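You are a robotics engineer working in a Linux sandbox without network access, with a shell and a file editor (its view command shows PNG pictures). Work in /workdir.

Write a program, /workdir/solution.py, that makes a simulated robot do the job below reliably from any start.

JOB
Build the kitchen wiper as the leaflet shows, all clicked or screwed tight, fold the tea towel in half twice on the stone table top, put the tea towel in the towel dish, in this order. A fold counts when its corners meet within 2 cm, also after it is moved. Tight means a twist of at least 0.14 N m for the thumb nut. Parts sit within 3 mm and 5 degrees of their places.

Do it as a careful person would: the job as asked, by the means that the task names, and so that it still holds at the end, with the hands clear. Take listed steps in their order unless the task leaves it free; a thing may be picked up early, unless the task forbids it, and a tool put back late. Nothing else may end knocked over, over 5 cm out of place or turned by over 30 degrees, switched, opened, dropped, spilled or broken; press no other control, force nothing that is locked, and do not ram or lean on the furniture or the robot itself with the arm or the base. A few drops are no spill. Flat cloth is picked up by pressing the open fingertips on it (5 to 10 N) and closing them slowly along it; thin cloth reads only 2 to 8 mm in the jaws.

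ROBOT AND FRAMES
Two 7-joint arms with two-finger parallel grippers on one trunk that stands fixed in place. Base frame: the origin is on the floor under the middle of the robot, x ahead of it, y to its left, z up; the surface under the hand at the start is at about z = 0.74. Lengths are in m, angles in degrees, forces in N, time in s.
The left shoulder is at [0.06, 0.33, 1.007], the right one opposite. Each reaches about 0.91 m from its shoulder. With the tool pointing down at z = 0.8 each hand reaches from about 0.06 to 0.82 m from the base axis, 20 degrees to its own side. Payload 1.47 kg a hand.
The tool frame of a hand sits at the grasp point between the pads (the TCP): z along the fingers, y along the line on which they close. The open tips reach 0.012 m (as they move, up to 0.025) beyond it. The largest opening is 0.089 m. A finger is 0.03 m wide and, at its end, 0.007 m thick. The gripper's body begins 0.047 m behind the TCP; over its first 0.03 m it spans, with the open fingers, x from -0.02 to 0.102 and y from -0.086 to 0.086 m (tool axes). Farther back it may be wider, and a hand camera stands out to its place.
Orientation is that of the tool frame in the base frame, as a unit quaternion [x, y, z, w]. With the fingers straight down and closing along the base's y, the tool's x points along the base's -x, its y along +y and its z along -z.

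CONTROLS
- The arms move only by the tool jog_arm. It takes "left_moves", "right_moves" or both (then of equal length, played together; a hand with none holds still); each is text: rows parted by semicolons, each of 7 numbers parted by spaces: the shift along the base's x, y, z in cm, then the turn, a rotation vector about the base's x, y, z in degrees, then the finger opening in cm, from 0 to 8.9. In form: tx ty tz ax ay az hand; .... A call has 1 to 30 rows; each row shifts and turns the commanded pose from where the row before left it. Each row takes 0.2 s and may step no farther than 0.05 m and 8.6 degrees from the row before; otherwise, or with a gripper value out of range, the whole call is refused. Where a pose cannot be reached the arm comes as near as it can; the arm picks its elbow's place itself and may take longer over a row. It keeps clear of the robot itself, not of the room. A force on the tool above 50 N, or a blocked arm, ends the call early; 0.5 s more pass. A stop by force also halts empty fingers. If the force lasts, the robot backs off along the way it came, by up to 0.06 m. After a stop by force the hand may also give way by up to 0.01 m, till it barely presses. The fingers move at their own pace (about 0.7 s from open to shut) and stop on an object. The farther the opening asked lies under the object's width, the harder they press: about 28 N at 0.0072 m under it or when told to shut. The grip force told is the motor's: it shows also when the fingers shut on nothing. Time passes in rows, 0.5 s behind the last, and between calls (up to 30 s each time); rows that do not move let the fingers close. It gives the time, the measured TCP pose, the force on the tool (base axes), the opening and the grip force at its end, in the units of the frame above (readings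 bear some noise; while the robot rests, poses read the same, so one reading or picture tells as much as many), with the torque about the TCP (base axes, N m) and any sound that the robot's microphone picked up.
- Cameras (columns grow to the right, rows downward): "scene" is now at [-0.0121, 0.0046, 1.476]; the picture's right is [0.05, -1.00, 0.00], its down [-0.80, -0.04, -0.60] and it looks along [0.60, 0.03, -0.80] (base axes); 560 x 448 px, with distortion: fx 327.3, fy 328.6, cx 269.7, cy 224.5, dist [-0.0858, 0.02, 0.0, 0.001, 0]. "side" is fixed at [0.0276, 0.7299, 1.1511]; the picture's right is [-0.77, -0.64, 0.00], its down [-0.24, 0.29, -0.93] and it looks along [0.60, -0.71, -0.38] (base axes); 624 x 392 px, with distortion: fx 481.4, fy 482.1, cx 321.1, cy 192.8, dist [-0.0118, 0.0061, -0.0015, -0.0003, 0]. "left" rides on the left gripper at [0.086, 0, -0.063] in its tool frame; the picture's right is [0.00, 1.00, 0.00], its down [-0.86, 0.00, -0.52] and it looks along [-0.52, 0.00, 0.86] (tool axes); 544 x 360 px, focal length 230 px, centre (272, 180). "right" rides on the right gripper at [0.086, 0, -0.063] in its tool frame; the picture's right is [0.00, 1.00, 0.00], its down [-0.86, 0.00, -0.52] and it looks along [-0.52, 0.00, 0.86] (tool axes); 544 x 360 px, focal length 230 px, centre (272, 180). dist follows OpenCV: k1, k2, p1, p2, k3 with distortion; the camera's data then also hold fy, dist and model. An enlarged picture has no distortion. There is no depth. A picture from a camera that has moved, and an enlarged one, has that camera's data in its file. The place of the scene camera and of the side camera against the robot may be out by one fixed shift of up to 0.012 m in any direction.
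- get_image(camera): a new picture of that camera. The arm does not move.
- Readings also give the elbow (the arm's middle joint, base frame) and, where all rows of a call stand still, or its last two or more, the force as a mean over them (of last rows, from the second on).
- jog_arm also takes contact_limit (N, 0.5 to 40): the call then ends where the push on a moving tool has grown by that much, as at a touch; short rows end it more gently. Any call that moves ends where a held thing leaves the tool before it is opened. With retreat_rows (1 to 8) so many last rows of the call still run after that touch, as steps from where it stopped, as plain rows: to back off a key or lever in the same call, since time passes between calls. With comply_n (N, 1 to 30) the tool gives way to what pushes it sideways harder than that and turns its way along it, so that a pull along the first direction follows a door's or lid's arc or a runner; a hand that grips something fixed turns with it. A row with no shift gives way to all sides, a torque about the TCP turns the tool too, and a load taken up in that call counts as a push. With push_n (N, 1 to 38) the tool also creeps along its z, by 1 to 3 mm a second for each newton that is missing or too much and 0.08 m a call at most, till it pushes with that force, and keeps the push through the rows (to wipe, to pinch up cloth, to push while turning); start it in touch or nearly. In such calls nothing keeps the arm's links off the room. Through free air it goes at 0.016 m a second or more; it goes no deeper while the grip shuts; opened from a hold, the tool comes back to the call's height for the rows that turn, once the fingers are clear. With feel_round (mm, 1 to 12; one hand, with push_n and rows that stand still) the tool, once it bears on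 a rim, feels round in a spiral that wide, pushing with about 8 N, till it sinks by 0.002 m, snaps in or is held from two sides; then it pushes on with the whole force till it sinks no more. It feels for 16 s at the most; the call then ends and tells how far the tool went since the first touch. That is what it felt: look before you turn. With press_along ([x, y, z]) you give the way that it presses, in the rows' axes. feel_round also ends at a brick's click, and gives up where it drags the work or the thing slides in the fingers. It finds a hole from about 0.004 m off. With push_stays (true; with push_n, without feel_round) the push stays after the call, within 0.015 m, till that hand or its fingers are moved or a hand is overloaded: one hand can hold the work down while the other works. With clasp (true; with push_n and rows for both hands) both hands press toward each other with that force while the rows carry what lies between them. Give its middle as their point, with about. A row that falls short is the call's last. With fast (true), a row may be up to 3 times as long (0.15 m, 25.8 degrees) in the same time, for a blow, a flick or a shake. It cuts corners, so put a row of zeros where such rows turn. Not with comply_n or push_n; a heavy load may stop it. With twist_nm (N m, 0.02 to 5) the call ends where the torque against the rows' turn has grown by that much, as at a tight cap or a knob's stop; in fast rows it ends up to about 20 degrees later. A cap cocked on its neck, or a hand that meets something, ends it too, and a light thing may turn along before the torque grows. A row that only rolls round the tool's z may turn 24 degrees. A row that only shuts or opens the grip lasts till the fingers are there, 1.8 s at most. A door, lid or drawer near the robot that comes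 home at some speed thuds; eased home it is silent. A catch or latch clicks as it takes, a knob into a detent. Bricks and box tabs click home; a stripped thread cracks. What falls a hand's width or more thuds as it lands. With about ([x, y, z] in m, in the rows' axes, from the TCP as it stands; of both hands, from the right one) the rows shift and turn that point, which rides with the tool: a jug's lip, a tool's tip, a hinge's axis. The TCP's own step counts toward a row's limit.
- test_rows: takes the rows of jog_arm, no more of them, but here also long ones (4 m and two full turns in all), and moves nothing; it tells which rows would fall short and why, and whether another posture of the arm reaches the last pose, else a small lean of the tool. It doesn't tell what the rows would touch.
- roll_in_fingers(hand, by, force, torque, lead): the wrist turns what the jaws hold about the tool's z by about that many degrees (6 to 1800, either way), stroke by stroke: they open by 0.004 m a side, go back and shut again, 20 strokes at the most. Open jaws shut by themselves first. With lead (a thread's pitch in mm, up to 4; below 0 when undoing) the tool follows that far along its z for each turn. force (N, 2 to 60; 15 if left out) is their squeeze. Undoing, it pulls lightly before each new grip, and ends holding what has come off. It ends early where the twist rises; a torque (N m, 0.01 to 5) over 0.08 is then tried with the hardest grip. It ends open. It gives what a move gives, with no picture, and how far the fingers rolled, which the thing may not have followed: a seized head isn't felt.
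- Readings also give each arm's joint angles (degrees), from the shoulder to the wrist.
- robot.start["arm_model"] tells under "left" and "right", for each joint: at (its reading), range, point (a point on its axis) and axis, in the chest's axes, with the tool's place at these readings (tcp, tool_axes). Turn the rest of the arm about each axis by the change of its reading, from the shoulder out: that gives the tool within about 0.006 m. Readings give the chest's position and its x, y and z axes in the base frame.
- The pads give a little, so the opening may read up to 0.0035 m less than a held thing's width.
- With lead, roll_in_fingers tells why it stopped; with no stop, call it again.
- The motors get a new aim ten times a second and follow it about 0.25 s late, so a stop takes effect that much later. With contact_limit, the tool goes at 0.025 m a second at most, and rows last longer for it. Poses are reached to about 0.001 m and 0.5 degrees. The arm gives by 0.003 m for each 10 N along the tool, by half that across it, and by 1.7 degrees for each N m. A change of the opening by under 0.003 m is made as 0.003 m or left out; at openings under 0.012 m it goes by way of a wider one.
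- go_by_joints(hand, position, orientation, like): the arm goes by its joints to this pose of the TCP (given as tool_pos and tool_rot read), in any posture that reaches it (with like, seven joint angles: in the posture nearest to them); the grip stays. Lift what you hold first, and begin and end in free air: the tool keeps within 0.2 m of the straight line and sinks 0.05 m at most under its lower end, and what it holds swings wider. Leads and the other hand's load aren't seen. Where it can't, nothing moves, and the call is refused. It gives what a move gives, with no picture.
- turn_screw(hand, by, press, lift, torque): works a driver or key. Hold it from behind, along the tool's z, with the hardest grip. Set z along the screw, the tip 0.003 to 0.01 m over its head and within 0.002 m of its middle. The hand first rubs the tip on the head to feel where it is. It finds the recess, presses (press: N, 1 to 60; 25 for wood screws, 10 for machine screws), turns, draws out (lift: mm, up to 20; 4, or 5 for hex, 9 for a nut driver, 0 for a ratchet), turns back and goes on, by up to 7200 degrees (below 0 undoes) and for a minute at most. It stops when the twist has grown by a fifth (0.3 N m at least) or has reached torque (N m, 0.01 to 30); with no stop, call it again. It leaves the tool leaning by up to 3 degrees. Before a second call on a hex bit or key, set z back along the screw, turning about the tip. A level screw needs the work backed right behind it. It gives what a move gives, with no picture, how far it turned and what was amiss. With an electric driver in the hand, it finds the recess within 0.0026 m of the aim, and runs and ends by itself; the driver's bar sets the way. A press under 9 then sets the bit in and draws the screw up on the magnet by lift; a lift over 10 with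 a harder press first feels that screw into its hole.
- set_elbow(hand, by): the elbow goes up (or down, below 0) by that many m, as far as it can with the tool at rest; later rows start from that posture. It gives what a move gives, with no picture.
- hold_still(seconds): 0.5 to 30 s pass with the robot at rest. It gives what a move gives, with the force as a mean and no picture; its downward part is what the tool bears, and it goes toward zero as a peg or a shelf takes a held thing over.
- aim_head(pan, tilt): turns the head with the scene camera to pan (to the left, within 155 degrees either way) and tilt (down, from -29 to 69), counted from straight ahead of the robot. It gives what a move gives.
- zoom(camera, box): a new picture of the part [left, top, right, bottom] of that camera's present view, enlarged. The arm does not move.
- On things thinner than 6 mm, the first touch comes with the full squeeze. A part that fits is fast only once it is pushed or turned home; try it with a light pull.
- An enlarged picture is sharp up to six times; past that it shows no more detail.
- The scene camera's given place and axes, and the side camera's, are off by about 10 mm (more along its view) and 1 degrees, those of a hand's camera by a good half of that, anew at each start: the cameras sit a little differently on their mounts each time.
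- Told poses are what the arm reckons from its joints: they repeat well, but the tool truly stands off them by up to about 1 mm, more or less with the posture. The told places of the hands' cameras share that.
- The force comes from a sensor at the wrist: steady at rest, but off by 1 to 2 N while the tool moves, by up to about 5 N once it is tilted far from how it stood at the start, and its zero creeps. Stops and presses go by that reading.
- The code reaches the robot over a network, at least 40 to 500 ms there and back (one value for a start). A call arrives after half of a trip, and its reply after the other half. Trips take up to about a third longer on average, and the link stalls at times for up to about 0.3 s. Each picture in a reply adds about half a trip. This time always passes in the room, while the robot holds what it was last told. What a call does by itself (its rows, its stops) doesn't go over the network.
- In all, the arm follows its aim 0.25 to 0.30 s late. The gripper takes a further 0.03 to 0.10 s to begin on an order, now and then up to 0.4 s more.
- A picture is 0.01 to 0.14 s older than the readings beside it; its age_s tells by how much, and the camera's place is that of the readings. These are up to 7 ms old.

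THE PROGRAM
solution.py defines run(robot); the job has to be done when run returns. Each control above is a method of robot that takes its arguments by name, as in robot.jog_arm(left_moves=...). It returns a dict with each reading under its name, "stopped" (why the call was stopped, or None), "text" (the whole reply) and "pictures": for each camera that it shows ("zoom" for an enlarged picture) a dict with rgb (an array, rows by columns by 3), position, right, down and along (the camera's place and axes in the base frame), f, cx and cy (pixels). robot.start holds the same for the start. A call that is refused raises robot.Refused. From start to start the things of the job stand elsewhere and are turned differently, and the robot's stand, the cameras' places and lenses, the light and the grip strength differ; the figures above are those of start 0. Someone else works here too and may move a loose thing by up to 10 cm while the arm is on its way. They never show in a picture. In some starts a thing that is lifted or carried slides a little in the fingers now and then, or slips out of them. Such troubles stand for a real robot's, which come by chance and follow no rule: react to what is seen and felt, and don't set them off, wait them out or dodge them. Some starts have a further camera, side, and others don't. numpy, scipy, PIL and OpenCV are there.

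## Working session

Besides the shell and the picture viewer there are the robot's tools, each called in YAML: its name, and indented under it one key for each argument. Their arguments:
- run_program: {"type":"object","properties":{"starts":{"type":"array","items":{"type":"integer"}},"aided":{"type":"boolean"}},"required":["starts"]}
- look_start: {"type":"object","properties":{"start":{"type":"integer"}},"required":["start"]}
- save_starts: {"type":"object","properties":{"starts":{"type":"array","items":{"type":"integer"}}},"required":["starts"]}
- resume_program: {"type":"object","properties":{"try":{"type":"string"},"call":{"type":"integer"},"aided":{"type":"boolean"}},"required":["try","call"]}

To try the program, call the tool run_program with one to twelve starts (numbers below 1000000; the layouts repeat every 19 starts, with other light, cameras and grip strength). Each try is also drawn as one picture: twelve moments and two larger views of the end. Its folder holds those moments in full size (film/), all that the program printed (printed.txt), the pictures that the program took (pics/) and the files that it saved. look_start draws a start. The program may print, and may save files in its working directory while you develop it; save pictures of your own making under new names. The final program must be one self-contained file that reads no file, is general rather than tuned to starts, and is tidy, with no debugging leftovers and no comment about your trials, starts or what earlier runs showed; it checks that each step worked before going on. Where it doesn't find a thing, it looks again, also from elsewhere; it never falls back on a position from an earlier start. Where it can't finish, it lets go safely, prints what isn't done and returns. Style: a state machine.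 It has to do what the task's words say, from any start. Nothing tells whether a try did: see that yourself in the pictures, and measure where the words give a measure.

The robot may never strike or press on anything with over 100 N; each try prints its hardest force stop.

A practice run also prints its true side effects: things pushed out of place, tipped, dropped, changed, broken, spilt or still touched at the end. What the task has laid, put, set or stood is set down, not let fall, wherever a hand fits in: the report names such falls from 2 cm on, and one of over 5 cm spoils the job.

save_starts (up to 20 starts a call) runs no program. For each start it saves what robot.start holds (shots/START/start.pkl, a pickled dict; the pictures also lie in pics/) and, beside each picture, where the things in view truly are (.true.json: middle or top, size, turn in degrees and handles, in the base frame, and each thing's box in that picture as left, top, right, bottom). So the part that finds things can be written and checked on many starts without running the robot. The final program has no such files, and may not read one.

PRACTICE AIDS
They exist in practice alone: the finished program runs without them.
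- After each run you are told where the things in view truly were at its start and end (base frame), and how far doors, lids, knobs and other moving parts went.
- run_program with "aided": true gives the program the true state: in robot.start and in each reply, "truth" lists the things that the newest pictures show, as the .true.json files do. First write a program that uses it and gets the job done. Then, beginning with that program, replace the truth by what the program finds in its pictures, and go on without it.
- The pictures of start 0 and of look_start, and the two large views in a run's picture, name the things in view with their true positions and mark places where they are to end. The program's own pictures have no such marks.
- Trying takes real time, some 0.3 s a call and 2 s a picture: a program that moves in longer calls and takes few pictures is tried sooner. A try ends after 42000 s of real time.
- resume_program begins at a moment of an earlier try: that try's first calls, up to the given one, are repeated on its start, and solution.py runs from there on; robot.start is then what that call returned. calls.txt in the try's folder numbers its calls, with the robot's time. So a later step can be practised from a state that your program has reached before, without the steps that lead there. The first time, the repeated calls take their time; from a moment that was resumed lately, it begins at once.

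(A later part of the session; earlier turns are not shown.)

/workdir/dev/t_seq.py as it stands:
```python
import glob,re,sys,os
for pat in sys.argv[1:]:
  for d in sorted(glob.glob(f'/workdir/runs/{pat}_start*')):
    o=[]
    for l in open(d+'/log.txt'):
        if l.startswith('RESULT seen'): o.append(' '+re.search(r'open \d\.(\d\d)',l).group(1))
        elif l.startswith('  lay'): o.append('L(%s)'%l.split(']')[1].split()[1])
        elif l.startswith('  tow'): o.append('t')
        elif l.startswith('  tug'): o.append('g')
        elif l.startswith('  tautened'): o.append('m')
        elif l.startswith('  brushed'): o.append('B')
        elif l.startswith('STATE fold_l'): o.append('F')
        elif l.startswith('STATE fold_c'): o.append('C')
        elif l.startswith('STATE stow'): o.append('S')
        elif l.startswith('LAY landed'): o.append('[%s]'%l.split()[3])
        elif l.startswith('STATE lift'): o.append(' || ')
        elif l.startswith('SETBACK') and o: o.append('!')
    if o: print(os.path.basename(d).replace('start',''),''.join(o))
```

```bash
cd /workdir/runs; for x in 073_start130 073_start129 072_start113 069_start64 073_start125 067_start5; do echo == $x; n=$(awk '/^STATE/{s=$2} s=="fit_part" && /heard: snap/{print NR; exit}' $x/log.txt); sed -n $((n-7)),$((n+4))p $x/log.txt | cut -c1-170; done
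```

```text
== 073_start130
87 t158.3 jog_ l 2  [0.4498 0.202  0.7961] y179.9 l0.4 F [0.1 0.1 0.1] Tz 0.01 g 0.0157 19.9 J-1/19 
88 t159.2 jog_ l 1  [0.4489 0.2018 0.7963] y-179.5 l0.3 F [-0.1  0.1  0.2] Tz 0.0 g 0.0157 19.4 J-1/19 
  off [-0.1619 -0.5396 10.2933] [-0.1148  0.2291  0.359 ]
89 t161.3 jog_ l 6 {'contact_limit': 5} [0.4486 0.2024 0.7873] y-179.5 l0.3 F [-0.1  0.2  0.7] Tz 0.01 g 0.0157 19.8 J-1/18 stopped in row 6 (left hand): TOUCH
  left [-0.4619  0.0604  1.2933]
90 t162.6 jog_ l 3 {'push_n': 10} [0.4489 0.2023 0.787 ] y-179.5 l0.2 F [-1.6  1.7 10.3] Tz 0.0 g 0.0157 19.5 J-1/18 
  pushed [-0.1619 -0.0396  0.9933]
91 t164.2 jog_ l 1  [0.4488 0.2023 0.7872] y-179.5 l0.2 F [-0.4  0.2  0.1] Tz -0.01 g 0.0217 0.0 J-1/18 heard: snap
92 t165.1 jog_ l 1  [0.4466 0.2026 0.8113] y-179.7 l0.5 F [-0.2  0.5 -0.1] Tz 0.01 g 0.0217 0.0 J-1/19 
93 t166.0 jog_ l 1  [0.449  0.2028 0.8176] y-179.7 l0.5 F [-0.2  0.1  0. ] Tz 0.01 g 0.0217 0.0 J-1/19 
STATE next_step 2 
94 zoom left [156, 68, 544, 325]
== 073_start129
470 t733.9 jog_ l 2  [0.6021 0.157  0.7981] y-175.0 l0.1 F [-0.4  0.2  0. ] Tz 0.0 g 0.0248 28.1 J-19/43 
471 t734.8 jog_ l 1  [0.6021 0.157  0.7981] y-174.5 l0.1 F [-0.3 -0.1  0. ] Tz 0.0 g 0.0248 27.6 J-19/43 
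  off [0.1224 0.3868 8.2019] [-0.1145 -0.0052  0.2559]
472 t736.5 jog_ l 5 {'contact_limit': 5} [0.602  0.1565 0.7936] y-174.5 l0.5 F [-1.   0.   0.8] Tz -0.01 g 0.0248 28.1 J-18/42 stopped in row 5 (left hand): TOUCH
  left [ 0.0224 -0.1132  3.7019]
473 t737.7 jog_ l 3 {'push_n': 10} [0.6021 0.1565 0.7928] y-174.5 l0.6 F [-3.8  1.8 10.2] Tz 0.0 g 0.0248 27.9 J-18/42 
  pushed [ 0.1224 -0.1132  2.9019]
474 t739.3 jog_ l 1  [0.6021 0.1567 0.7926] y-174.5 l0.4 F [-0.1  0.1  0.1] Tz 0.0 g 0.0316 0.1 J-18/42 heard: snap
475 t740.2 jog_ l 1  [0.601  0.1567 0.8168] y-174.4 l0.4 F [-0.3  0.2  0.2] Tz 0.01 g 0.0316 0.0 J-19/44 
476 t741.1 jog_ l 1  [0.6014 0.1565 0.8225] y-174.4 l0.4 F [-0.3  0.2  0.1] Tz 0.0 g 0.0316 0.0 J-19/44 
STATE next_step 10 
477 zoom left [62, 57, 479, 333]
== 072_start113
112 t236.6 jog_ l 2  [0.4586 0.0692 0.7964] y175.9 l0.0 F [-0.1  0.1  0.3] Tz 0.01 g 0.0161 19.9 J25/8 
113 t237.8 jog_ l 1  [0.4587 0.0691 0.7965] y175.9 l0.0 F [-0.1  0.1  0.3] Tz 0.02 g 0.0161 20.6 J25/8 
  off [ 0.3604 -0.0294 10.5023] [ 0.      0.     -0.0895]
114 t240.0 jog_ l 6 {'contact_limit': 5} [0.4575 0.0698 0.7878] y175.9 l0.0 F [ 0.5 -0.5  0.4] Tz 0.01 g 0.0161 20.5 J25/8 stopped in row 6 (left hand): TOUCH
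  left [-0.8396  0.6706  1.8023]
115 t241.6 jog_ l 3 {'push_n': 10} [0.4582 0.069  0.7873] y175.9 l0.2 F [-2.   1.   9.8] Tz 0.01 g 0.0161 20.0 J25/8 
  pushed [-0.1396 -0.1294  1.3023]
116 t243.5 jog_ l 1  [0.4582 0.0692 0.7875] y175.9 l0.2 F [0.3 0.2 0.3] Tz 0.01 g 0.0221 0.1 J25/8 heard: snap
117 t244.8 jog_ l 1  [0.4569 0.0699 0.812 ] y175.9 l0.2 F [0.2 0.  0.2] Tz 0.01 g 0.0221 0.1 J25/9 
118 t246.0 jog_ l 1  [0.4583 0.0687 0.8175] y175.9 l0.2 F [0.1 0.1 0.2] Tz 0.01 g 0.0221 0.0 J25/9 
STATE next_step 3 
119 zoom left [0, 65, 381, 317]
== 069_start64
148 t276.5 jog_ l 2  [0.4155 0.4319 0.796 ] y-179.5 l0.2 F [-0.1  0.2  0. ] Tz 0.01 g 0.0156 19.5 J-103/86 
149 t277.6 jog_ l 1  [0.4154 0.4313 0.7961] y179.8 l0.3 F [ 0.1  0.2 -0.3] Tz 0.0 g 0.0156 20.0 J-103/86 
  off [-0.1952 -0.2253 10.1002] [-0.3438 -0.0006 -0.4431]
150 t279.8 jog_ l 6 {'contact_limit': 5} [0.4155 0.4313 0.7873] y179.8 l0.5 F [ 0.3 -0.5  0.9] Tz 0.01 g 0.0156 19.7 J-94/76 stopped in row 6 (left hand): TOUCH
  left [-0.0952 -0.2253  1.3002]
151 t281.3 jog_ l 3 {'push_n': 10} [0.4164 0.4317 0.7872] y179.9 l0.3 F [-1.8  0.3 11.1] Tz 0.01 g 0.0156 19.3 J-93/75 
  pushed [0.8048 0.1747 1.2002]
152 t283.0 jog_ l 1  [0.4164 0.4316 0.7874] y179.9 l0.3 F [ 0.  -0.2  0.1] Tz 0.01 g 0.022 0.1 J-93/75 heard: snap
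153 t284.2 jog_ l 1  [0.4142 0.4309 0.8143] y179.9 l0.4 F [-0.2  0.1 -0.1] Tz 0.0 g 0.022 0.1 J-123/105 
154 t285.2 jog_ l 1  [0.4164 0.4312 0.8176] y179.9 l0.3 F [ 0.2  0.1 -0.1] Tz 0.0 g 0.022 0.0 J-123/105 
STATE next_step 4 
155 zoom left [237, 87, 544, 290]
== 073_start125
  follow 0.98 1 0.98 [-0.5422 -0.3538  0.    ] [0. 0. 0.]
86 t167.0 jog_ l 1  [ 0.3747 -0.0518  0.8033] y178.3 l0.2 F [-0.6 -0.1  0.4] Tz 0.0 g 0.0161 19.1 J1/52 
87 t168.1 jog_ l 2  [ 0.3751 -0.051   0.7964] y178.3 l0.2 F [-0.1 -0.1  0.2] Tz 0.0 g 0.0161 19.5 J1/51 
88 t169.0 jog_ l 1  [ 0.3753 -0.0514  0.7963] y177.7 l0.3 F [-0.1  0.2  0.2] Tz 0.0 g 0.0161 19.3 J1/52 
  off [ 0.0193 -0.0958 10.1033] [ 0.0058  0.3437 -0.357 ]
89 t170.7 jog_ l 6 {'contact_limit': 5} [ 0.3754 -0.0519  0.7916] y177.8 l0.5 F [-0.4  0.   0.5] Tz 0.0 g 0.0161 19.5 J2/51 stopped in row 5 (left hand): TOUCH
  left [ 0.1193 -0.5958  5.4033]
90 t172.0 jog_ l 3 {'push_n': 10} [ 0.3747 -0.0512  0.7864] y177.7 l0.2 F [ 0.  -0.8  1.8] Tz -0.01 g 0.0161 20.0 J2/50 heard: snap
  pushed [-0.5807  0.1042  0.2033]
91 t173.1 jog_ l 1  [ 0.3744 -0.0507  0.7862] y177.7 l0.1 F [ 0.  -0.1  0.5] Tz 0.01 g 0.0221 0.1 J2/50 
92 t174.0 jog_ l 1  [ 0.3743 -0.0502  0.8159] y177.7 l0.1 F [-0.5  0.4  0.1] Tz 0.0 g 0.0221 0.0 J-1/54 
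STATE next_step 2 
== 067_start5
  follow 0.96 1 0.96 [0.3643 0.3346 0.    ] [0. 0. 0.]
97 t167.3 jog_ l 1  [0.4118 0.1839 0.8031] y180.0 l0.4 F [ 0.3  0.  -0.1] Tz 0.0 g 0.0156 20.2 J-72/97 
98 t168.4 jog_ l 2  [0.4124 0.1835 0.7962] y-179.9 l0.1 F [-0.1  0.1  0.3] Tz 0.0 g 0.0156 19.5 J-76/101 
99 t169.3 jog_ l 1  [0.411  0.1831 0.7964] y-180.0 l0.1 F [ 0.2 -0.1 -0.1] Tz 0.0 g 0.0156 19.9 J-76/101 
  off [-0.7757 -0.3896 10.305 ] [-0.1146 -0.0001 -0.1047]
100 t170.9 jog_ l 6 {'contact_limit': 5} [0.4115 0.1831 0.7914] y-179.9 l0.1 F [ 0.4 -0.1 -0.1] Tz 0.01 g 0.0156 19.8 J-79/104 stopped in row 5 (left hand): TOUCH
  left [-0.2757 -0.3896  5.305 ]
101 t172.2 jog_ l 3 {'push_n': 10} [0.4108 0.1832 0.7862] y-179.8 l0.2 F [-1.   0.3  5.9] Tz 0.0 g 0.0156 19.3 J-81/107 heard: snap
  pushed [-0.9757 -0.2896  0.105 ]
102 t173.7 jog_ l 1  [0.4108 0.1833 0.7863] y-179.9 l0.1 F [ 0.1 -0.3 -0.1] Tz 0.0 g 0.0226 0.1 J-81/107 
103 t174.6 jog_ l 1  [0.4094 0.1839 0.8148] y-179.8 l0.1 F [ 0.   0.6 -0.3] Tz 0.01 g 0.0226 0.0 J-61/86 
STATE check_part 2 
```

```bash
cd /workdir/dev; cat t_show.py | head -30; ls ../runs/073_start125/*seen.png | wc -l; python3 t_show.py 073_start125:6-20
```

```text
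# what was really done at each look: t_show.py run_startS:a-b ...
from lib import *
ims=[]
for a in sys.argv[1:]:
    run,r=a.split(':'); lo,hi=map(int,r.split('-')); d='/workdir/runs/'+run
    L=open(d+'/log.txt').read().split('\n'); R=[i for i,l in enumerate(L) if l.startswith('RESULT seen')]+[len(L)]
    for n in range(lo,min(hi,len(R)-1)+1):
        c=load_cloth(f'{d}/s{n:02d}_plan.npz'); pl=c.plan
        im=np.clip(pl.raw*200,0,255).astype(np.uint8); im[~pl.seen]=0; P=lambda p:tuple(pl.pixels(p).round().astype(int).tolist()); txt=''
        V=lambda l:[np.array(x.split(),float) for x in re.findall(r'\[([-\d. ]+)\]',l)]
        for l in L[R[n-1]:R[n]]:
            if l.startswith(('  tow','  tug')): v=V(l); cv2.arrowedLine(im,P(v[0]),P(v[1]),(0,0,255),3); txt+=l[1:5]+(' %.0f'%float(l.split(']')[2].split()[0]) if 'tow' in l else '')
            if l.startswith('  lay'): txt+=' lay'+l.split(']')[1].split()[1]
            if l.startswith('  brushed'): cv2.circle(im,P(V(l)[0]),10,(0,255,0),3); txt+=' brush'
            if l.startswith('  taut'): txt+=' taut'
            if l.startswith('STATE smooth'): txt+=' sm'
            if l.startswith('SETBACK'): txt+=' !'
            if re.search(r"jog_ . (7|8|9|10|11) \{'push_n': (8|10)",l): cv2.circle(im,P(V(l)[0]),9,(255,0,255),3)
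            if l.startswith('  edges'):
                m=re.search(r'\(([\d.]+), (\w+), ([\d.]+)\)',l)
                if m and c.edges: e=min(c.edges,key=lambda e:abs(e.merit-float(m.group(1)))+30*abs(e.seen_length-float(m.group(3)))); cv2.line(im,P(e.ends[0].pos),P(e.ends[1].pos),(255,0,0),3); txt+=' '+m.group(1)
        if np.ndim(c.true):
            for q in c.true: cv2.circle(im,P(q),5,(255,255,0),-1)
        M=np.float32([[1,0,(pl.low[1]+0.38)*1000],[0,1,(pl.low[0]-0.26)*1000]]); im=cv2.warpAffine(im,M,(760,620),borderValue=(90,90,90))
        im=np.ascontiguousarray(im[::-1,::-1]); cv2.putText(im,'%s:%d%s'%(run.split('start')[1],n,txt),(4,40),0,1.4,(255,0,0),3); ims.append(im)
sheet(ims,7,scale=0.35)
21
```

View /workdir/pics/m.png

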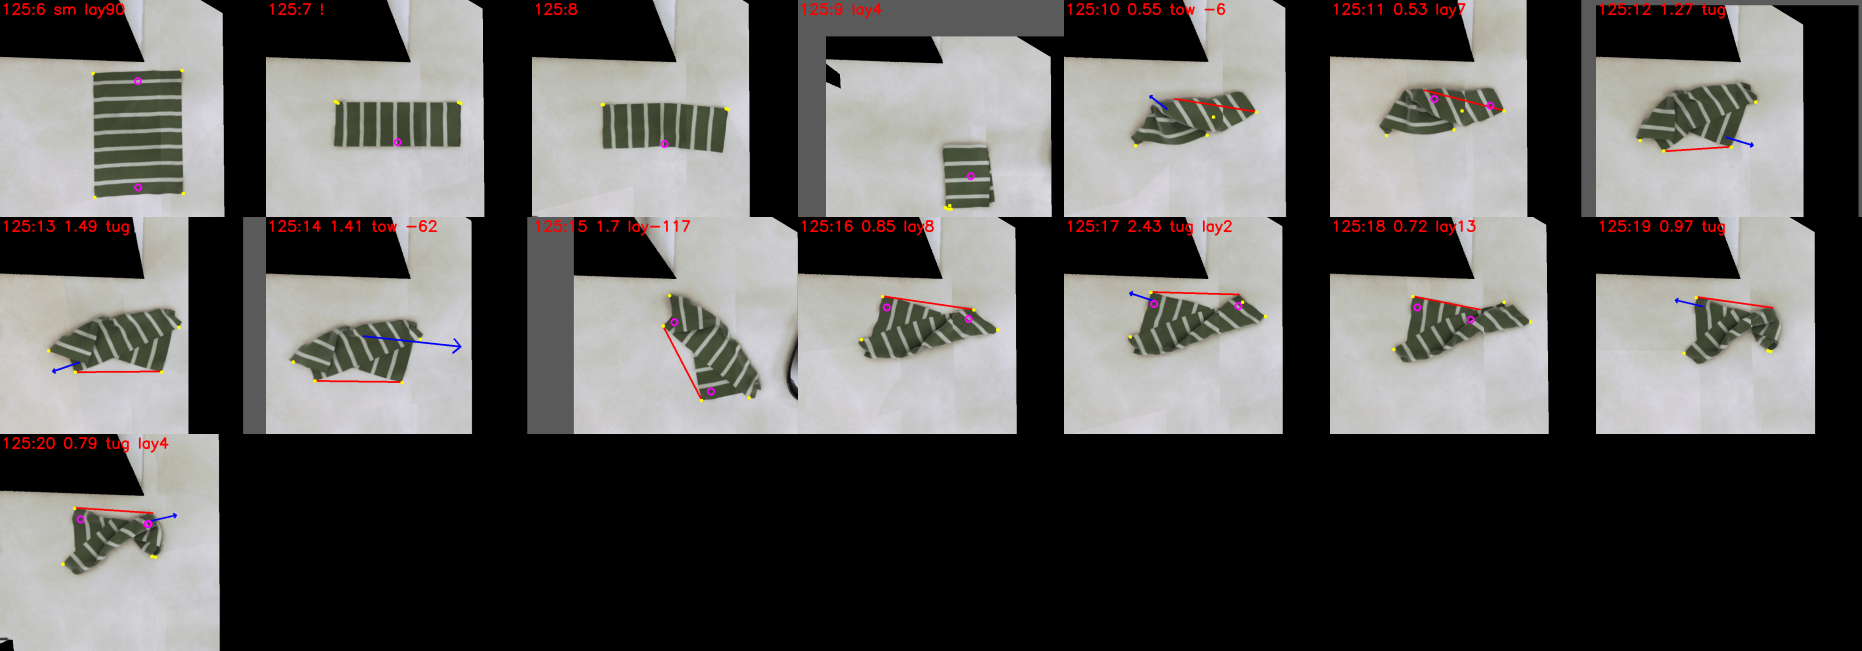

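```bash
cd /workdir/dev; cat p71_towel.py
```

```text
# ---------------------------------------------------------------- handling cloth

NO_LEAN = np.zeros(3)
ARM_GAP, MAKE_ROOM, CLOTH_HOVER = 0.135, (0, 9, 18, 27), 0.055
PINCH_OPENING, PINCH_FORCE, PITCHES = 0.035, 8, (0, 7, -7, 14, -14)
LANDING, FLAP = 0.007, 0.03
HANG, HANG_TILTS, HAUL_TILT, TUFT_HEIGHT = 0.23, (0, 15, 30), 30, 0.014


def fingertips(opening):
    """The corners of the fingers' ends, in the tool frame."""
    half = opening / 2 / MM + 7
    return block((-15, 15), (-half, half), (tip_length(opening) / MM,))


def tip_of(tool, opening=0.0):
    """The middle of the fingertips, at the height of their lowest edge."""
    tips = tool.world(fingertips(opening))
    return at_height(tips.mean(axis=0), tips[:, 2].min())


def tip_frame(tip, yaw, lean=NO_LEAN, opening=0.0):
    tool = tool_frame(np.zeros(3), yaw, lean)
    return tool.shifted(tip - tip_of(tool, opening))


def reaching(arm, tip, yaw, lean, least=0):
    """The pose with shut fingertips at a point, leant outwards as far as the arm needs it; else None."""
    for extra in range(least, 50, 3):
        pose = tip_frame(tip, yaw, lean + lean_towards(arm.azimuth(tip), extra))
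        if can_take(arm, pose):
            return pose
        if arm.spare_reach(pose) == -1:
            break
    return None


def arms_gap(stage):
    """The distance between the two arms' middle lines when they have these poses."""
    balls = [arm.balls(pose) for arm, pose in stage.items()]
    return spatial.distance.cdist(*balls).min() if len(balls) == 2 else np.inf


@dataclass
class Pinch:
    """Where and how a hand gathers a ridge of cloth; the ridge runs along `yaw`."""

    arm: Arm
    tip: np.ndarray
    yaw: float
    pitch: float
    opening: float

    @property
    def pose(self):
        return tip_frame(self.tip, self.yaw, lean_towards(self.yaw, self.pitch), self.opening)

    @property
    def cost(self):
        return abs(self.pitch) / 10 + abs(self.arm.roll(self.pose) - 180) / 90


def near_first(pinches):
    return sorted(pinches, key=lambda pinch: pinch.tip[0])


@dataclass
class Hold:
    """One hand or two on an edge or a crease of the towel.

    A stage of its way is (x, y, z, line, span, tilt): the middle between the fingertips, the bearing
    from the first hand to the second, their distance, and the fingers' lean to the left of that line.
    """

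    pinches: list
    line: float
    span: float
    drop: float
    slack: float = 0.008

    @property
    def arms(self):
        return [pinch.arm for pinch in self.pinches]

    @property
    def start(self):
        tips = [pinch.tip for pinch in self.pinches]
        return np.array([*np.mean(tips, axis=0) + 0.03 * UP, self.line, min(distance(tips[0], tips[-1]), self.span), 0.0])

    def poses(self, stage):
        """The hands' poses at a stage, or None if they cannot take it. The nearer one leans out of the other arm's way."""
        line, span, tilt = stage[3:]
        splay = np.clip((0.16 - span) / 0.003, 0, 20) * (len(self.pinches) - 1)
        for room in MAKE_ROOM:
            poses = {}
            for pinch, side in zip(self.pinches, (-1, 1)):
                yaw = line + 180 * round((pinch.yaw - self.line) / 180)
                offset, lean = side * span / 2 * heading(line), lean_towards(line + 90, tilt) + lean_towards(line, -side * splay)
                poses[pinch.arm] = reaching(pinch.arm, stage[:3] + offset, yaw, lean, room * (offset[0] < 0))
            if not all(poses.values()):
                break
            if arms_gap(poses) > ARM_GAP:
                return poses
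        return None

    def way(self, *stages):
        """The poses at short steps through the stages."""
        yield self.poses(stages[0])
        for start, end in zip(stages, stages[1:]):
            count = math.ceil(max(np.linalg.norm((end - start)[:3]) / 0.06, *abs(end - start)[[3, 5]] / 15, 1))
            yield from map(self.poses, np.linspace(start, end, count + 1)[1:])


@dataclass
class Lay:
    """A way to lay hanging cloth down: the hands move along `course` and finish at `end`.

    With `outside`, the cloth is first let down beside the table, at that x, so that the table's edge
    strokes it flat. The pinches, which leave a flap beyond the fingers, are then unrolled at the end.
    """

    hold: Hold
    end: np.ndarray
    course: float
    line: float
    tilt: float = 0.0
    outside: float = None

    @property
    def unrolls(self):
        return self.outside is not None

    @property
    def unrolling(self):
        return (FLAP + 0.012) * heading(self.course)

    @property
    def hanging(self):
        """Where the hands are when the cloth hangs free."""
        hold, ahead = self.hold, heading(self.course)
        if self.unrolls:
            run = (self.end[..., :1] - self.outside + hold.span / 2 * abs(ahead[1])) / ahead[0]
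            return self.end - run * ahead + (hold.drop + 0.05) * UP
        return self.end - (hold.drop + 0.045) * ahead + (hold.drop + 0.015) * UP

    def stages(self, span):
        """From hanging free to landed; a last step back lays the flap beyond the fingers out ahead."""
        if self.unrolls:
            beyond = self.end + (FLAP - 0.02) * (heading(self.course) + 1.15 * UP)
            way = [self.hanging - 0.15 * UP, beyond, self.end - 0.003 * UP]
        else:
            way = [(self.hanging + self.end) / 2, self.end]
        stages = [np.array([*middle, self.line, span, 0.0]) for middle in (self.hanging, *way)]
        stages[-1][5] = self.tilt * np.sign(wrap(self.line - self.course))
        return stages

    def may_reach(self):
        """For each of many ends, whether the hands' distances from their shoulders leave a chance."""
        hold, chance = self.hold, True
        landing = (self.end + self.unrolling, 0.715) if self.unrolls else (self.end, 0.85)
        for (arm, side), (middles, farthest) in itertools.product(zip(hold.arms, (-1, 1)), (landing, (self.hanging, 0.88))):
            reach = np.hypot(*(middles + side * hold.span / 2 * heading(self.line) - arm.shoulder)[:, :2].T)
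            chance &= (NEAREST < reach) & (reach < farthest)
        return chance

    def lands_upright(self):
        poses = self.hold.poses(self.stages(self.hold.span)[-1])
        return all(pose.tilt < 0.5 and can_take(arm, pose.shifted(self.unrolling))
                   for arm, pose in poses.items())

    @property
    def lift(self):
        start = self.hold.start
        hanging = self.stages(start[4])[0]
        risen = start + 0.2 * (hanging - start)
        risen[2] = min(hanging[2], start[2] + 0.15)
        return [start, risen, hanging]

    def footprint(self, width):
        """Points on the place where the cloth will lie."""
        along, across = np.meshgrid(np.linspace(-self.hold.drop, 0.03 + 1.6 * FLAP * self.unrolls, 16),
                                    np.linspace(-width / 2, width / 2, 16))
        return Frame.level(self.end, self.course).world(np.c_[along.ravel(), across.ravel(), 0 * along.ravel()])


@dataclass
class Haul:
    """A way to lay hanging layers down so that they do not fan out.

    They are let down beside the table, at `outside` along x, and then drawn up over its edge
    along `course`, with the fingertips at `height`. The hand leans the way that it pulls:
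    by `tilt` while they hang, and more and more on the way.
    """

    hold: Hold
    outside: float
    end: np.ndarray
    course: float
    line: float
    height: float
    tilt: float

    @property
    def stages(self):
        """From hanging free to landed."""
        ahead, side = heading(self.course), np.sign(wrap(self.line - self.course))
        beside = at_height(self.end - (self.end[0] - self.outside) / ahead[0] * ahead, TABLE_Z)
        arrived = at_height(self.end - 0.6 * (TABLE_Z + self.height - self.end[2]) * ahead, TABLE_Z + self.height)
        way = ((beside + HANG * UP, self.tilt), (beside + self.height * UP, self.tilt), (arrived, HAUL_TILT), (self.end, HAUL_TILT))
        return [np.array([*tip, self.line, 0.0, side * tilt]) for tip, tilt in way]

    @property
    def lift(self):
        start, risen = self.hold.start, self.hold.start
        risen[2] = TABLE_Z + HANG
        return [start, risen, self.stages[0]]

    @property
    def way(self):
        return self.hold.way(*self.lift, *self.stages[1:])

    @property
    def cost(self):
        """It is best to turn the hand little, and to keep the wrist far from the ends of its turn."""
        strain = max(abs(arm.roll(pose) - 180) for stage in self.way for arm, pose in stage.items())
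        return strain + abs(self.line - self.hold.line) / 2


class ClothHands:
    """Pinches, slides, hangs and lays down cloth."""

    def __init__(self, hands):
        self.hands, self.bench, self.body = hands, hands.bench, hands.body
        self.cloth = None
        self.obstacles = None
        self.holders = []
        self.false_alarm = False
        self.pitches = PITCHES

    def is_free(self, stage, opening=0.0):
        """Whether the hands keep clear of each other and of the things on the table."""
        return bool(stage) and arms_gap(stage) > ARM_GAP and all(
            hand_gaps(pose, opening, self.obstacles).min() > 0.008 for pose in stage.values())

    def is_passable(self, way):
        before = None
        for stage in way:
            if not self.is_free(stage) or (before and any(
                    abs(arm.roll(stage[arm]) - arm.roll(before[arm])) > 90 for arm in stage)):
                return False
            before = stage
        return True

    def can_come(self, arm, stage):
        """Whether a hand gets from its parking place to its pose, and back, while the other one has its own."""
        parking = PARKING[arm.side]
        route = [parking, *self.hands.waypoints(arm, parking, stage[arm].raised(CLOTH_HOVER), TRAVEL_Z), stage[arm]]
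        return all(arms_gap({**stage, arm: pose}) > ARM_GAP - 0.01
                   for start, end in zip(route, route[1:]) for pose in arm.poses_between(start, end, 0.04))

    def pinches(self, arm, tip, ridge, pitches=(), opening=PINCH_OPENING, z=CLOTH_Z):
        """The ways in which a hand can pinch at a place, with its camera to either side."""
        found = []
        for turn, sign in ((0, 1), (180, -1)):
            ways = (Pinch(arm, at_height(tip, z), ridge + turn, sign * pitch, opening) for pitch in pitches or self.pitches)
            found += itertools.islice((way for way in ways if can_take(arm, way.pose.raised(CLOTH_HOVER))
                                       and self.is_free({arm: way.pose}, opening)), 1)
        return sorted(found, key=lambda pinch: pinch.cost)

    def pairs(self, tips, ridges):
        """The ways in which the two hands can pinch at two places, best first."""
        pairs = [pair for arms in (self.body.arms, self.body.arms[::-1])
                 for pair in itertools.product(*map(self.pinches, arms, tips, ridges)) if self.aside(*near_first(pair))]
        return sorted(pairs, key=lambda pair: sum(pinch.cost - 10 * pinch.tip[1] * pinch.arm.shoulder[1] for pinch in pair))

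    def aside(self, pinch, other):
        """The pose in which a hand that has pinched leaves room for the other one, or None."""
        tilt = np.clip((0.24 - distance(pinch.tip, other.tip)) / 0.003, 0, 30)
        lean = lean_towards(pinch.yaw, pinch.pitch) + lean_towards(bearing(other.tip - pinch.tip), tilt)
        poses = (reaching(pinch.arm, pinch.tip + 0.008 * UP, pinch.yaw, lean, room) for room in MAKE_ROOM)
        stages = ({pinch.arm: pose, other.arm: other.pose} for pose in poses if pose)
        return next((stage[pinch.arm] for stage in stages if arms_gap(stage) > ARM_GAP and self.can_come(other.arm, stage)), None)

    def hover(self, arm, pose, opening, alone):
        """Bring a hand over the towel, and make sure that the towel still lies as it was seen."""
        self.hands.go(arm, pose.raised(CLOTH_HOVER), opening, alone)
        cloth, place = self.cloth, at_height(tip_of(pose, opening), CLOTH_Z)
        plan = Plan(self.hands.eyes[arm].look([place], 0.09), place - 0.08, place + 0.08, cloth.plan.z, 2 * MM,
                    self.bench.blinds)
        steep = plan.seen & (plan.slant < 1.2)
        points, green = plan.points(steep), plan.mask("green")[steep]
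        inside = cloth.plan.sample(ndimage.binary_erosion(cloth.green, iterations=4), points)
        outside = ~cloth.plan.sample(ndimage.binary_dilation(cloth.mask, iterations=6), points)
        mismatch = np.mean((inside & ~green) | (outside & green))
        log("  hover", round(mismatch, 3))
        if mismatch > 0.22 and not self.false_alarm:
            self.false_alarm = True
            raise Lost("the towel seems to have been moved")

    def touch_down(self, arm, pose, force, thickness=0.012):
        if arm.lower(pose.raised(-0.005), force) > thickness + 0.005:
            raise Lost("the fingers met something on their way to the towel")

    def pinch(self, pinch):
        """Pinch up the cloth. Fingers that get a poor grip try again wider and harder, and after a miss more upright."""
        arm = pinch.arm
        self.gather(pinch, PINCH_FORCE)
        if not 0.0019 <= arm.width < 0.007 or arm.reading("finger_force") < 12:
            arm.stay(opening=arm.width + 0.012)
            arm.move(arm.aim.raised(0.015))
            self.gather(replace(pinch, opening=pinch.opening + 0.01), 10)
        self.pitches = PITCHES if arm.holds_something else PITCHES[:3]
        self.check_grip([arm], "did not pinch up the towel")

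    def gather(self, pinch, force):
        """Press both fingertips evenly on the cloth and shut them along it."""
        arm = pinch.arm
        arm.reach(pinch.pose.raised(0.015), opening=pinch.opening)
        arm.stay(2)
        idle_force, idle_torque = arm.force, arm.torque
        self.touch_down(arm, pinch.pose, 3)
        arm.push(force)
        for _ in range(4):
            tip, load = tip_of(arm.aim, pinch.opening), arm.force - idle_force
            torque = arm.torque - idle_torque - np.cross(tip - arm.aim.pos, load)
            uneven = torque @ heading(pinch.yaw) / max(load[2], 1) / (pinch.opening / 2 + 0.0035)
            log("  uneven", round(uneven, 2), (tip - pinch.tip) * 1000)
            if abs(uneven) < 0.45:
                break
            turn = turn_by(0.7 * np.clip(uneven, -1, 1) * heading(pinch.yaw))
            arm.move(Frame(tip + turn @ (arm.aim.pos - tip), turn @ arm.aim.axes), push_n=force)
            arm.stay(2, push_n=force)
        arm.shut_slowly(force)
        arm.back_off(0.006)

    def grip_ridge(self, pinch):
        """Put the open fingers round a standing ridge, just over the cloth, and shut them."""
        arm = pinch.arm
        arm.reach(pinch.pose.raised(0.025), opening=pinch.opening)
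        if arm.lower(pinch.pose, 5) > 0.005:
            raise Lost("the fingers met something on their way to the towel")
        arm.stay(opening=0.0)
        self.check_grip([arm], "missed the ridge of the towel")

    def scoop(self, pinch, outwards):
        """Hold folded cloth down with one finger, and fold its crease up against that finger with the other."""
        arm = pinch.arm
        tool = tool_frame(np.zeros(3), pinch.yaw, lean_towards(pinch.yaw, pinch.pitch) + lean_towards(outwards + 180, 4))
        side = -np.sign(tool.axes[:, 1] @ heading(outwards))
        openings = np.arange(pinch.opening, 0.0115, -0.004)
        poses = [tool.shifted(pinch.tip - tool.world([0, side * opening / 2, tip_length(opening)]))
                 for opening in [*openings, 0.006, 0.006]]
        self.hover(arm, poses[0], pinch.opening, alone=True)
        arm.reach(poses[0].raised(0.02))
        self.touch_down(arm, poses[0], 3)
        poses = [pose.raised(arm.pose.pos[2] - poses[0].pos[2]) for pose in poses[1:]]
        self.body.call("jog_arm", **{f"{arm.side}_moves": arm.rows(poses, [*openings, 0.0])})
        arm.aim, arm.opening = poses[-1], 0.0
        self.check_grip([arm], "did not scoop up the towel")
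        if not 0.0036 < arm.width < 0.0058:
            raise Lost("the fingers did not catch the four layers of the towel evenly")

    def take(self, hold):
        """Make the pinches of a hold, one hand after the other."""
        first, *others = near_first(hold.pinches)
        self.hover(first.arm, first.pose, first.opening, alone=True)
        self.pinch(first)
        for second in others:
            first.arm.move(self.aside(first, second), step=0.01)
            self.hands.go(second.arm, second.pose.raised(CLOTH_HOVER), second.opening, alone=False)
            self.pinch(second)

    def check_grip(self, arms, failure="lost the towel"):
        for arm in arms:
            if not arm.holds_something:
                raise Lost(f"the {arm.side} hand {failure}")
            if arm not in self.holders:
                self.holders.append(arm)

    def follow(self, hold, stages, step):
        way = [stage for stage in hold.way(*stages) if stage]
        stopped = self.body.move_together(way, step)["stopped"]
        self.check_grip(hold.arms)
        if stopped or any(np.linalg.norm(arm.pose.pos - goal.pos) > 0.012 for arm, goal in way[-1].items()):
            for arm in hold.arms:
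                arm.aim = arm.pose
            raise Setback("the towel did not get where it was carried")

    def stretch(self, hold, stage):
        """Draw the hands apart until the cloth between them is taut; returns their distance."""
        taut = stage.copy()
        taut[4] = hold.span + hold.slack
        self.body.play({arm: [arm.aim] * 2 for arm in hold.arms})
        self.body.move_together([hold.poses(taut) or hold.poses(stage)], 0.001, contact_limit=1.5)
        self.check_grip(hold.arms)
        span = distance(*(tip_of(arm.pose) for arm in hold.arms))
        log("  span", round(span, 4), round(hold.span, 4))
        return span

    def hang_and_lay(self, lay):
        hold = lay.hold
        self.follow(hold, lay.lift, 0.025)
        span = self.stretch(hold, lay.lift[-1]) if len(hold.pinches) == 2 else 0.0
        shot(self.body, "hang")
        self.follow(hold, lay.stages(span), 0.012)
        shot(self.body, "laid")

    def hang_and_haul(self, haul):
        hold, (arm,) = haul.hold, haul.hold.arms
        self.follow(hold, haul.lift, 0.02)
        arm.stay(5)
        gaps(self.body, "hang", haul)
        self.follow(hold, haul.stages[:2], 0.025)
        shot(self.body, "beside")
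        self.follow(hold, haul.stages[1:3], 0.012)
        gaps(self.body, "hauled", haul)
        if arm.lower(hold.poses(haul.stages[3])[arm], 4, 0.012) > 0.008:
            raise Lost("the fingers met something where the towel was to lie")
        gaps(self.body, "landed", haul)

    def unpinch(self, arms, opening, shift=0.0):
        """Undo pinches: press on the cloth, and open the fingers while they draw it on by a shift."""
        self.holders = []
        for arm in arms:
            arm.lower(arm.aim.raised(-0.008), 2)
        self.body.play({arm: [arm.aim] * 2 for arm in arms}, push_n=5)
        shares = np.linspace(0, 1, 9)[1:]
        openings = list(np.interp(shares, (0.125, 1), (0.013, opening + 0.006)))
        moves = {f"{arm.side}_moves": arm.rows([arm.aim.shifted(share * shift) for share in shares], openings) for arm in arms}
        self.body.call("jog_arm", push_n=5, **moves)
        for arm in arms:
            arm.aim, arm.opening = arm.pose, openings[-1]
        shot(self.body, "unrolled")
        for arm in arms:
            arm.back_off(0.04)

    def release(self):
        """Open the fingers a little and draw them off the cloth along their length."""
        arms, self.holders = self.holders, []
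        for arm in arms:
            arm.opening = arm.width + 0.012
        self.body.play({arm: [arm.aim] for arm in arms})
        for back, up in ((0.035, 0.0), (0.0, 0.03)):
            stage = {arm: arm.within_reach(arm.aim.shifted(up * UP - back * arm.aim.axes[:, 2])) for arm in arms}
            self.body.move_together([stage], 0.01)

    def put_down(self):
        """Lay whatever the hands still hold of the towel on the table, and let go of it."""
        arms = self.holders
        if not arms:
            return
        tip = np.mean([tip_of(arm.aim) for arm in arms], axis=0)
        if tip[2] > TABLE_Z + 0.03 or tip[0] < self.bench.front:
            over = np.array([self.bench.front + 0.1, np.clip(tip[1], -0.1, 0.1), max(tip[2], TABLE_Z + 0.07)])
            shifts = [at_height(tip, over[2]) - tip, over - tip]
            self.body.move_together([{arm: arm.aim.shifted(shift) for arm in arms} for shift in shifts], 0.02)
            shift = np.array([0.15, 0.0, TABLE_Z + TUFT_HEIGHT - over[2]])
            self.body.move_together([{arm: arm.aim.shifted(shift) for arm in arms}], 0.012, contact_limit=5)
        self.release()

    def presses(self, arm, start, end, turn=0.0):
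        """The poses with which shut fingers can slide cloth from one place to another and turn it, with their costs."""
        found = []
        for roll, tilt in itertools.product((180, 120, 240), (0, 15, 30)):
            yaw, lean = arm.azimuth(start) + roll, lean_towards(arm.azimuth(start), tilt)
            poses = [tip_frame(at_height(start, CLOTH_Z), yaw, lean), tip_frame(at_height(end, CLOTH_Z), yaw + turn, lean)]
            if all(can_take(arm, pose.raised(CLOTH_HOVER)) and self.is_free({arm: pose}) for pose in poses):
                found.append((tilt + abs(roll - 180) / 10, arm, *poses))
        return found if min(start[0], end[0]) > self.bench.front + 0.005 else []

    def begin_strokes(self, strokes, thickness):
        """Set shut fingers on the towel at the start of each stroke; returns each hand's end pose, counted from there."""
        ways = [way for arms in (self.body.arms, self.body.arms[::-1])
                for way in itertools.product(*(self.presses(arm, *stroke) for arm, stroke in zip(arms, strokes)))]
        for way in sorted(ways, key=lambda way: sum(cost + 50 * distance(pose.pos, arm.shoulder) for cost, arm, pose, _ in way)):
            stage = {arm: start for _, arm, start, _ in way}
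            if arms_gap(stage) > ARM_GAP + 0.02 and all(self.can_come(arm, stage) for arm in stage):
                break
        else:
            return {}
        for index, (arm, start) in enumerate(stage.items()):
            self.hover(arm, start, 0.0, alone=index == 0)
        for arm, start in stage.items():
            arm.reach(start.raised(thickness + 0.003))
            self.touch_down(arm, start, 2, thickness)
        return {arm: end.shifted(-start.pos) for _, arm, start, end in way}

    def slide(self, *strokes, thickness=0.012):
        """Slide places on the towel over the table, each from a start to an end; returns whether the hands can."""
        ends = self.begin_strokes(strokes, thickness)
        if ends:
            self.body.play({arm: [arm.aim] * 2 for arm in ends}, push_n=4)
            self.body.move_together([{arm: end.shifted(arm.aim.pos) for arm, end in ends.items()}],
                                    0.004 if len(ends) == 2 else 0.01, push_n=4)
        for arm in ends:
            arm.back_off(0.04)
        return bool(ends)

    def brush(self, start, end):
        """Sweep shut fingers along just over the cloth, and press it flat at the end; returns whether a hand can."""
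        ends = self.begin_strokes([(start, end)], 0.012)
        for arm, pose in ends.items():
            over = arm.pose.raised(0.0025)
            arm.move(over, pose.shifted(over.pos), step=0.005)
            arm.lower(arm.aim.raised(-0.005), 3)
            arm.back_off(0.04)
        return bool(ends)
```

```bash
cd /workdir/dev; python3 t_seq.py 072 | cut -c1-330; python3 t_seq.py 070 | cut -c1-300; n=$(grep -n "SETBACK" ../runs/073_start125/log.txt | head -1 | cut -d: -f1); sed -n $((n-12)),$((n))p ../runs/073_start125/log.txt | cut -c1-150
```

```text
072_107  37g 39L(-1) 94m 94L(91) 96L(89)! 83t 93m 99t 98t 99m 00FL(31) 51C[10] 26S[11] 26
072_108  39t 53L(19) 96m 98m 98FL(-87) 48C[9] 25S[12] 26 || L(-78) 33L(-8) 70g 72L(74) 73g 76g 75t 76t 76t 76t 76t 76t 76L(75) 75L(83) 69t 71t 71t 76L(30) 90
072_109  40g 46L(1) 84t 86m 88t 86L(28) 95m 98m 99m 99FL(1) 50C[10] 24S[12] 24
072_110  38g 44L(2) 89m 90B 91m 91B 92t 93L(43) 00m 00FL(0) 50C[9] 24S[11] 25 || L(22) 37g 39g 40t 41t 42t 43L(95) 57t 70t 69L(30) 93m 89t 97t 97t 97L(34) 97m 00
072_111  39g 45L(3) 91t 97L(123) 97m 98FL(-84) 49C[19] 24S[20] 24 || L(5) 43L(-6) 58t 58t 58t 58L(26) 97m 99FL(3) 50C[10] 26S[12] 26
072_112  36g 41gt 52t 52L(27) 97t 98t 99m 00FL(-19) 50C[12] 26S[11] 26 || L(25) 39t 42t 43t 44t 45t 46t 46L(21) 69g 76t 76t 77t 76t 83t 81t 83L(37) 36L(15) 42
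072_113  40t 49t 67t 74L(14) 00m 00FL(0) 50C[13] 24S[9] 25 || L(6) 38L(5) 54g 54g 55t 54t 55t 55L(-34) 49t 52t 52L(38) 76L(-91) 86
072_114  35g 36L(-11) 97m 99FL(92) 50C[190] 32 || L(4) 39t 45g 45g 46L(95) 46t 46t 46t 45L(32) 45L(-102)! 24t 27t 27t 33L(-35) 38gt 38g 40L(92)! 40t 57L(53) 70g 77
072_115  41g 45t 55L(13) 91t 88t 99m 99m 99FL(-6) 50C[9] 26S[9] 26 || L(22) 39! 39t 44t 43t 42L(15) 68t 68t 72t 74L(0)! 66t 94t 91L(7) 99L(0) 00
072_116  40g 45t 49L(-34) 90m 91m 91! 91t 90L(-56) 00m 00FL(-1) 50C[11] 26S[9] 26 || L(-8) 29t 37g 38gt 39L(-32) 41t 43L(-121) 78t 81t 81t 83t 84t 84t 83L(-9) 00
072_117  35g 40L(-6) 91m 90L(89) 93B 92m 92L(93)! 22t 23L(89) 37g 38g 40t 40L(112) 55L(104)! 51g 55t 55t 55L(23) 93L(90) 97m 98m 97
070_76  35g 36L(-11) 96m 99FL(92) 50C[10] 24S[9] 24 || L(-5) 39L(89)! 25t 25L(-28) 48L(-32) 46g 46g 47L(-32) 68t 63g 70L(-107) 99t 98t 99t 98t 99t 96t 99L(17) 00L(0) 00
070_77  40g 46t 64t 64L(29) 87t 99t 99m 99FL(-10) 50C[12] 26S[12] 27 || L(37) 42g 42L(-27) 56t 63t 63t 62t 62t 63L(-81) 96t 98t 98t 98t 98t 98t 97L(0) 99t 99t 99t 99t 99t 99t 99m 99L(-17) 98
070_79  36g 41L(-7) 96m 96L(-95) 98m 99FL(-1) 50C[7] 26S[10] 26 || L(3) 38t 42t 43L(-30) 54g 55L(-2) 54L(-3) 54g 55L(-7) 54g 55t 57t 58t 58g 57t 57L(64) 47gt 48gL(-50) 52
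070_80  38t 70L(23) 92t 93t 93L(108) 91t 95t 98t 96t 99m 99FL(-30) 50C[8] 26S[8] 26 || L(57) 41t 46L(-92) 62t 64t 65t 64L(8) 96t 96t 98t 91t 98m 99L(-25) 96t 94
070_82  40g 46L(4) 98L(91) 00m 00FL(0) 50C[7] 25 || L(41) 34L(7) 51t 53t 60t 59t 59L(23) 97m 98m 98FL(-87) 50C[10] 26S[10] 26
070_85  40g 46t 53L(-10) 95m 93m 93t 94t 95L(-12) 00FL(0) 50C[13] 26S! 26S[37] 27 || L(61) 42g 43g 44t 44t 42t 43L(50) 68L(-90)! 98t 98m 00FL(-56) 49C[18] 26 || L(26) 31L(14) 52
070_88  35g 38L(-2) 98FL(-89) 49C[9] 25S[10] 25 || L(-41) 38g 38g 38L(-17) 44t 45t 46g 47t 47L(-24) 89m 90m 91m 97FL(85) 49C[23] 24 || L(9) 42g 49L(37) 60g 61L(-11) 68L(-6) 77L(1) 73
070_90  40g 45L(2) 77t 80t 80t 85t 78t 76t 84m 86L(31) 98m 98m 98m 98m 97m 98FL(88) 49C[9] 25S[14] 25
070_93  36g 40gt 50L(-7) 94m 98m 98FL(86) 49C[31] 24S[7] 24 || L(27) 40g 42g 50t 54t 54t 53t 56t 56t 62L(-58) 68t 71t 68g 72t 72t 72t 72t 72L(-22) 98t 98m 99t 99t 99t 92L(-14) 00L(0) 00
070_94  40L(-49) 59t 73t 82t 81t 97t 94m 97m 98FL(-24)! 49C[10] 24S[10] 25 || L(9) 36L(-101) 48t 47t 46g 46g 51t 54t 54L(-30) 48gt 51L(45) 97m 97m 98m 98FL(-89) 50C[10] 24S[12] 24
666 t1131.0 jog_ r 3 {'push_n': 10} [0.4726 0.0019 0.7664] y179.8 l12.1 F [-1.1  0.   9.1] Tz 0.01 g 0.0508 2.4 J3/38 
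  uneven 0.77 [1.8458 0.3814 0.1513]
667 t1131.9 jog_ r 1 {'push_n': 10} [0.4726 0.0027 0.7663] y179.9 l12.3 F [-1.5 -0.6 10. ] Tz -0.02 g 0.0504 1.6 J3/38 
668 t1133.0 jog_ r 2 {'push_n': 10} [0.4725 0.0026 0.7663] y179.9 l12.3 F [-0.9 -0.2  9. ] Tz -0.02 g 0.0504 1.8 J3/38 
  uneven 0.18 [ 1.8335  0.9063 -0.2217]
669 t1140.9 jog_ r 11 {'push_n': 10} [0.473  0.0026 0.7683] y180.0 l12.2 F [ 0.   0.2 10. ] Tz 0.01 g 0.0048 3.5 J3/38 
670 t1142.4 jog_ r 1  [0.4715 0.0011 0.7681] y-180.0 l12.1 F [-0.5  0.   2.7] Tz 0.01 g 0.0024 28.3 J3/38 
671 t1143.3 jog_ r 1  [0.4722 0.0016 0.7733] y179.9 l12.1 F [-0.6 -0.1 -0.3] Tz 0.0 g 0.0024 27.9 J3/39 
672 t1144.7 jog_ r 2 {'contact_limit': 2} [0.4733 0.0027 0.7684] y-180.0 l12.1 F [-0.3  0.2  0.9] Tz 0.01 g 0.0024 28.4 J3/38 stopped in row 2 (right 
673 t1145.8 jog_ r 2 {'push_n': 5} [0.4735 0.0029 0.7682] y-180.0 l12.1 F [-1.3 -0.4  4.2] Tz 0.0 g 0.0024 27.9 J4/38 
674 t1149.7 jog_ r 8 {'push_n': 5} [0.4739 0.0028 0.7656] y179.7 l12.1 F [-1.  -0.1  4.4] Tz 0.01 g 0.0556 0.0 J4/37 
675 t1150.8 jog_ r 1  [0.4739 0.0019 0.8038] y179.7 l12.1 F [-0.4  0.1 -0.3] Tz 0.02 g 0.0556 0.0 J1/42 
SETBACK the fingers did not catch both layers of the towel evenly
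```

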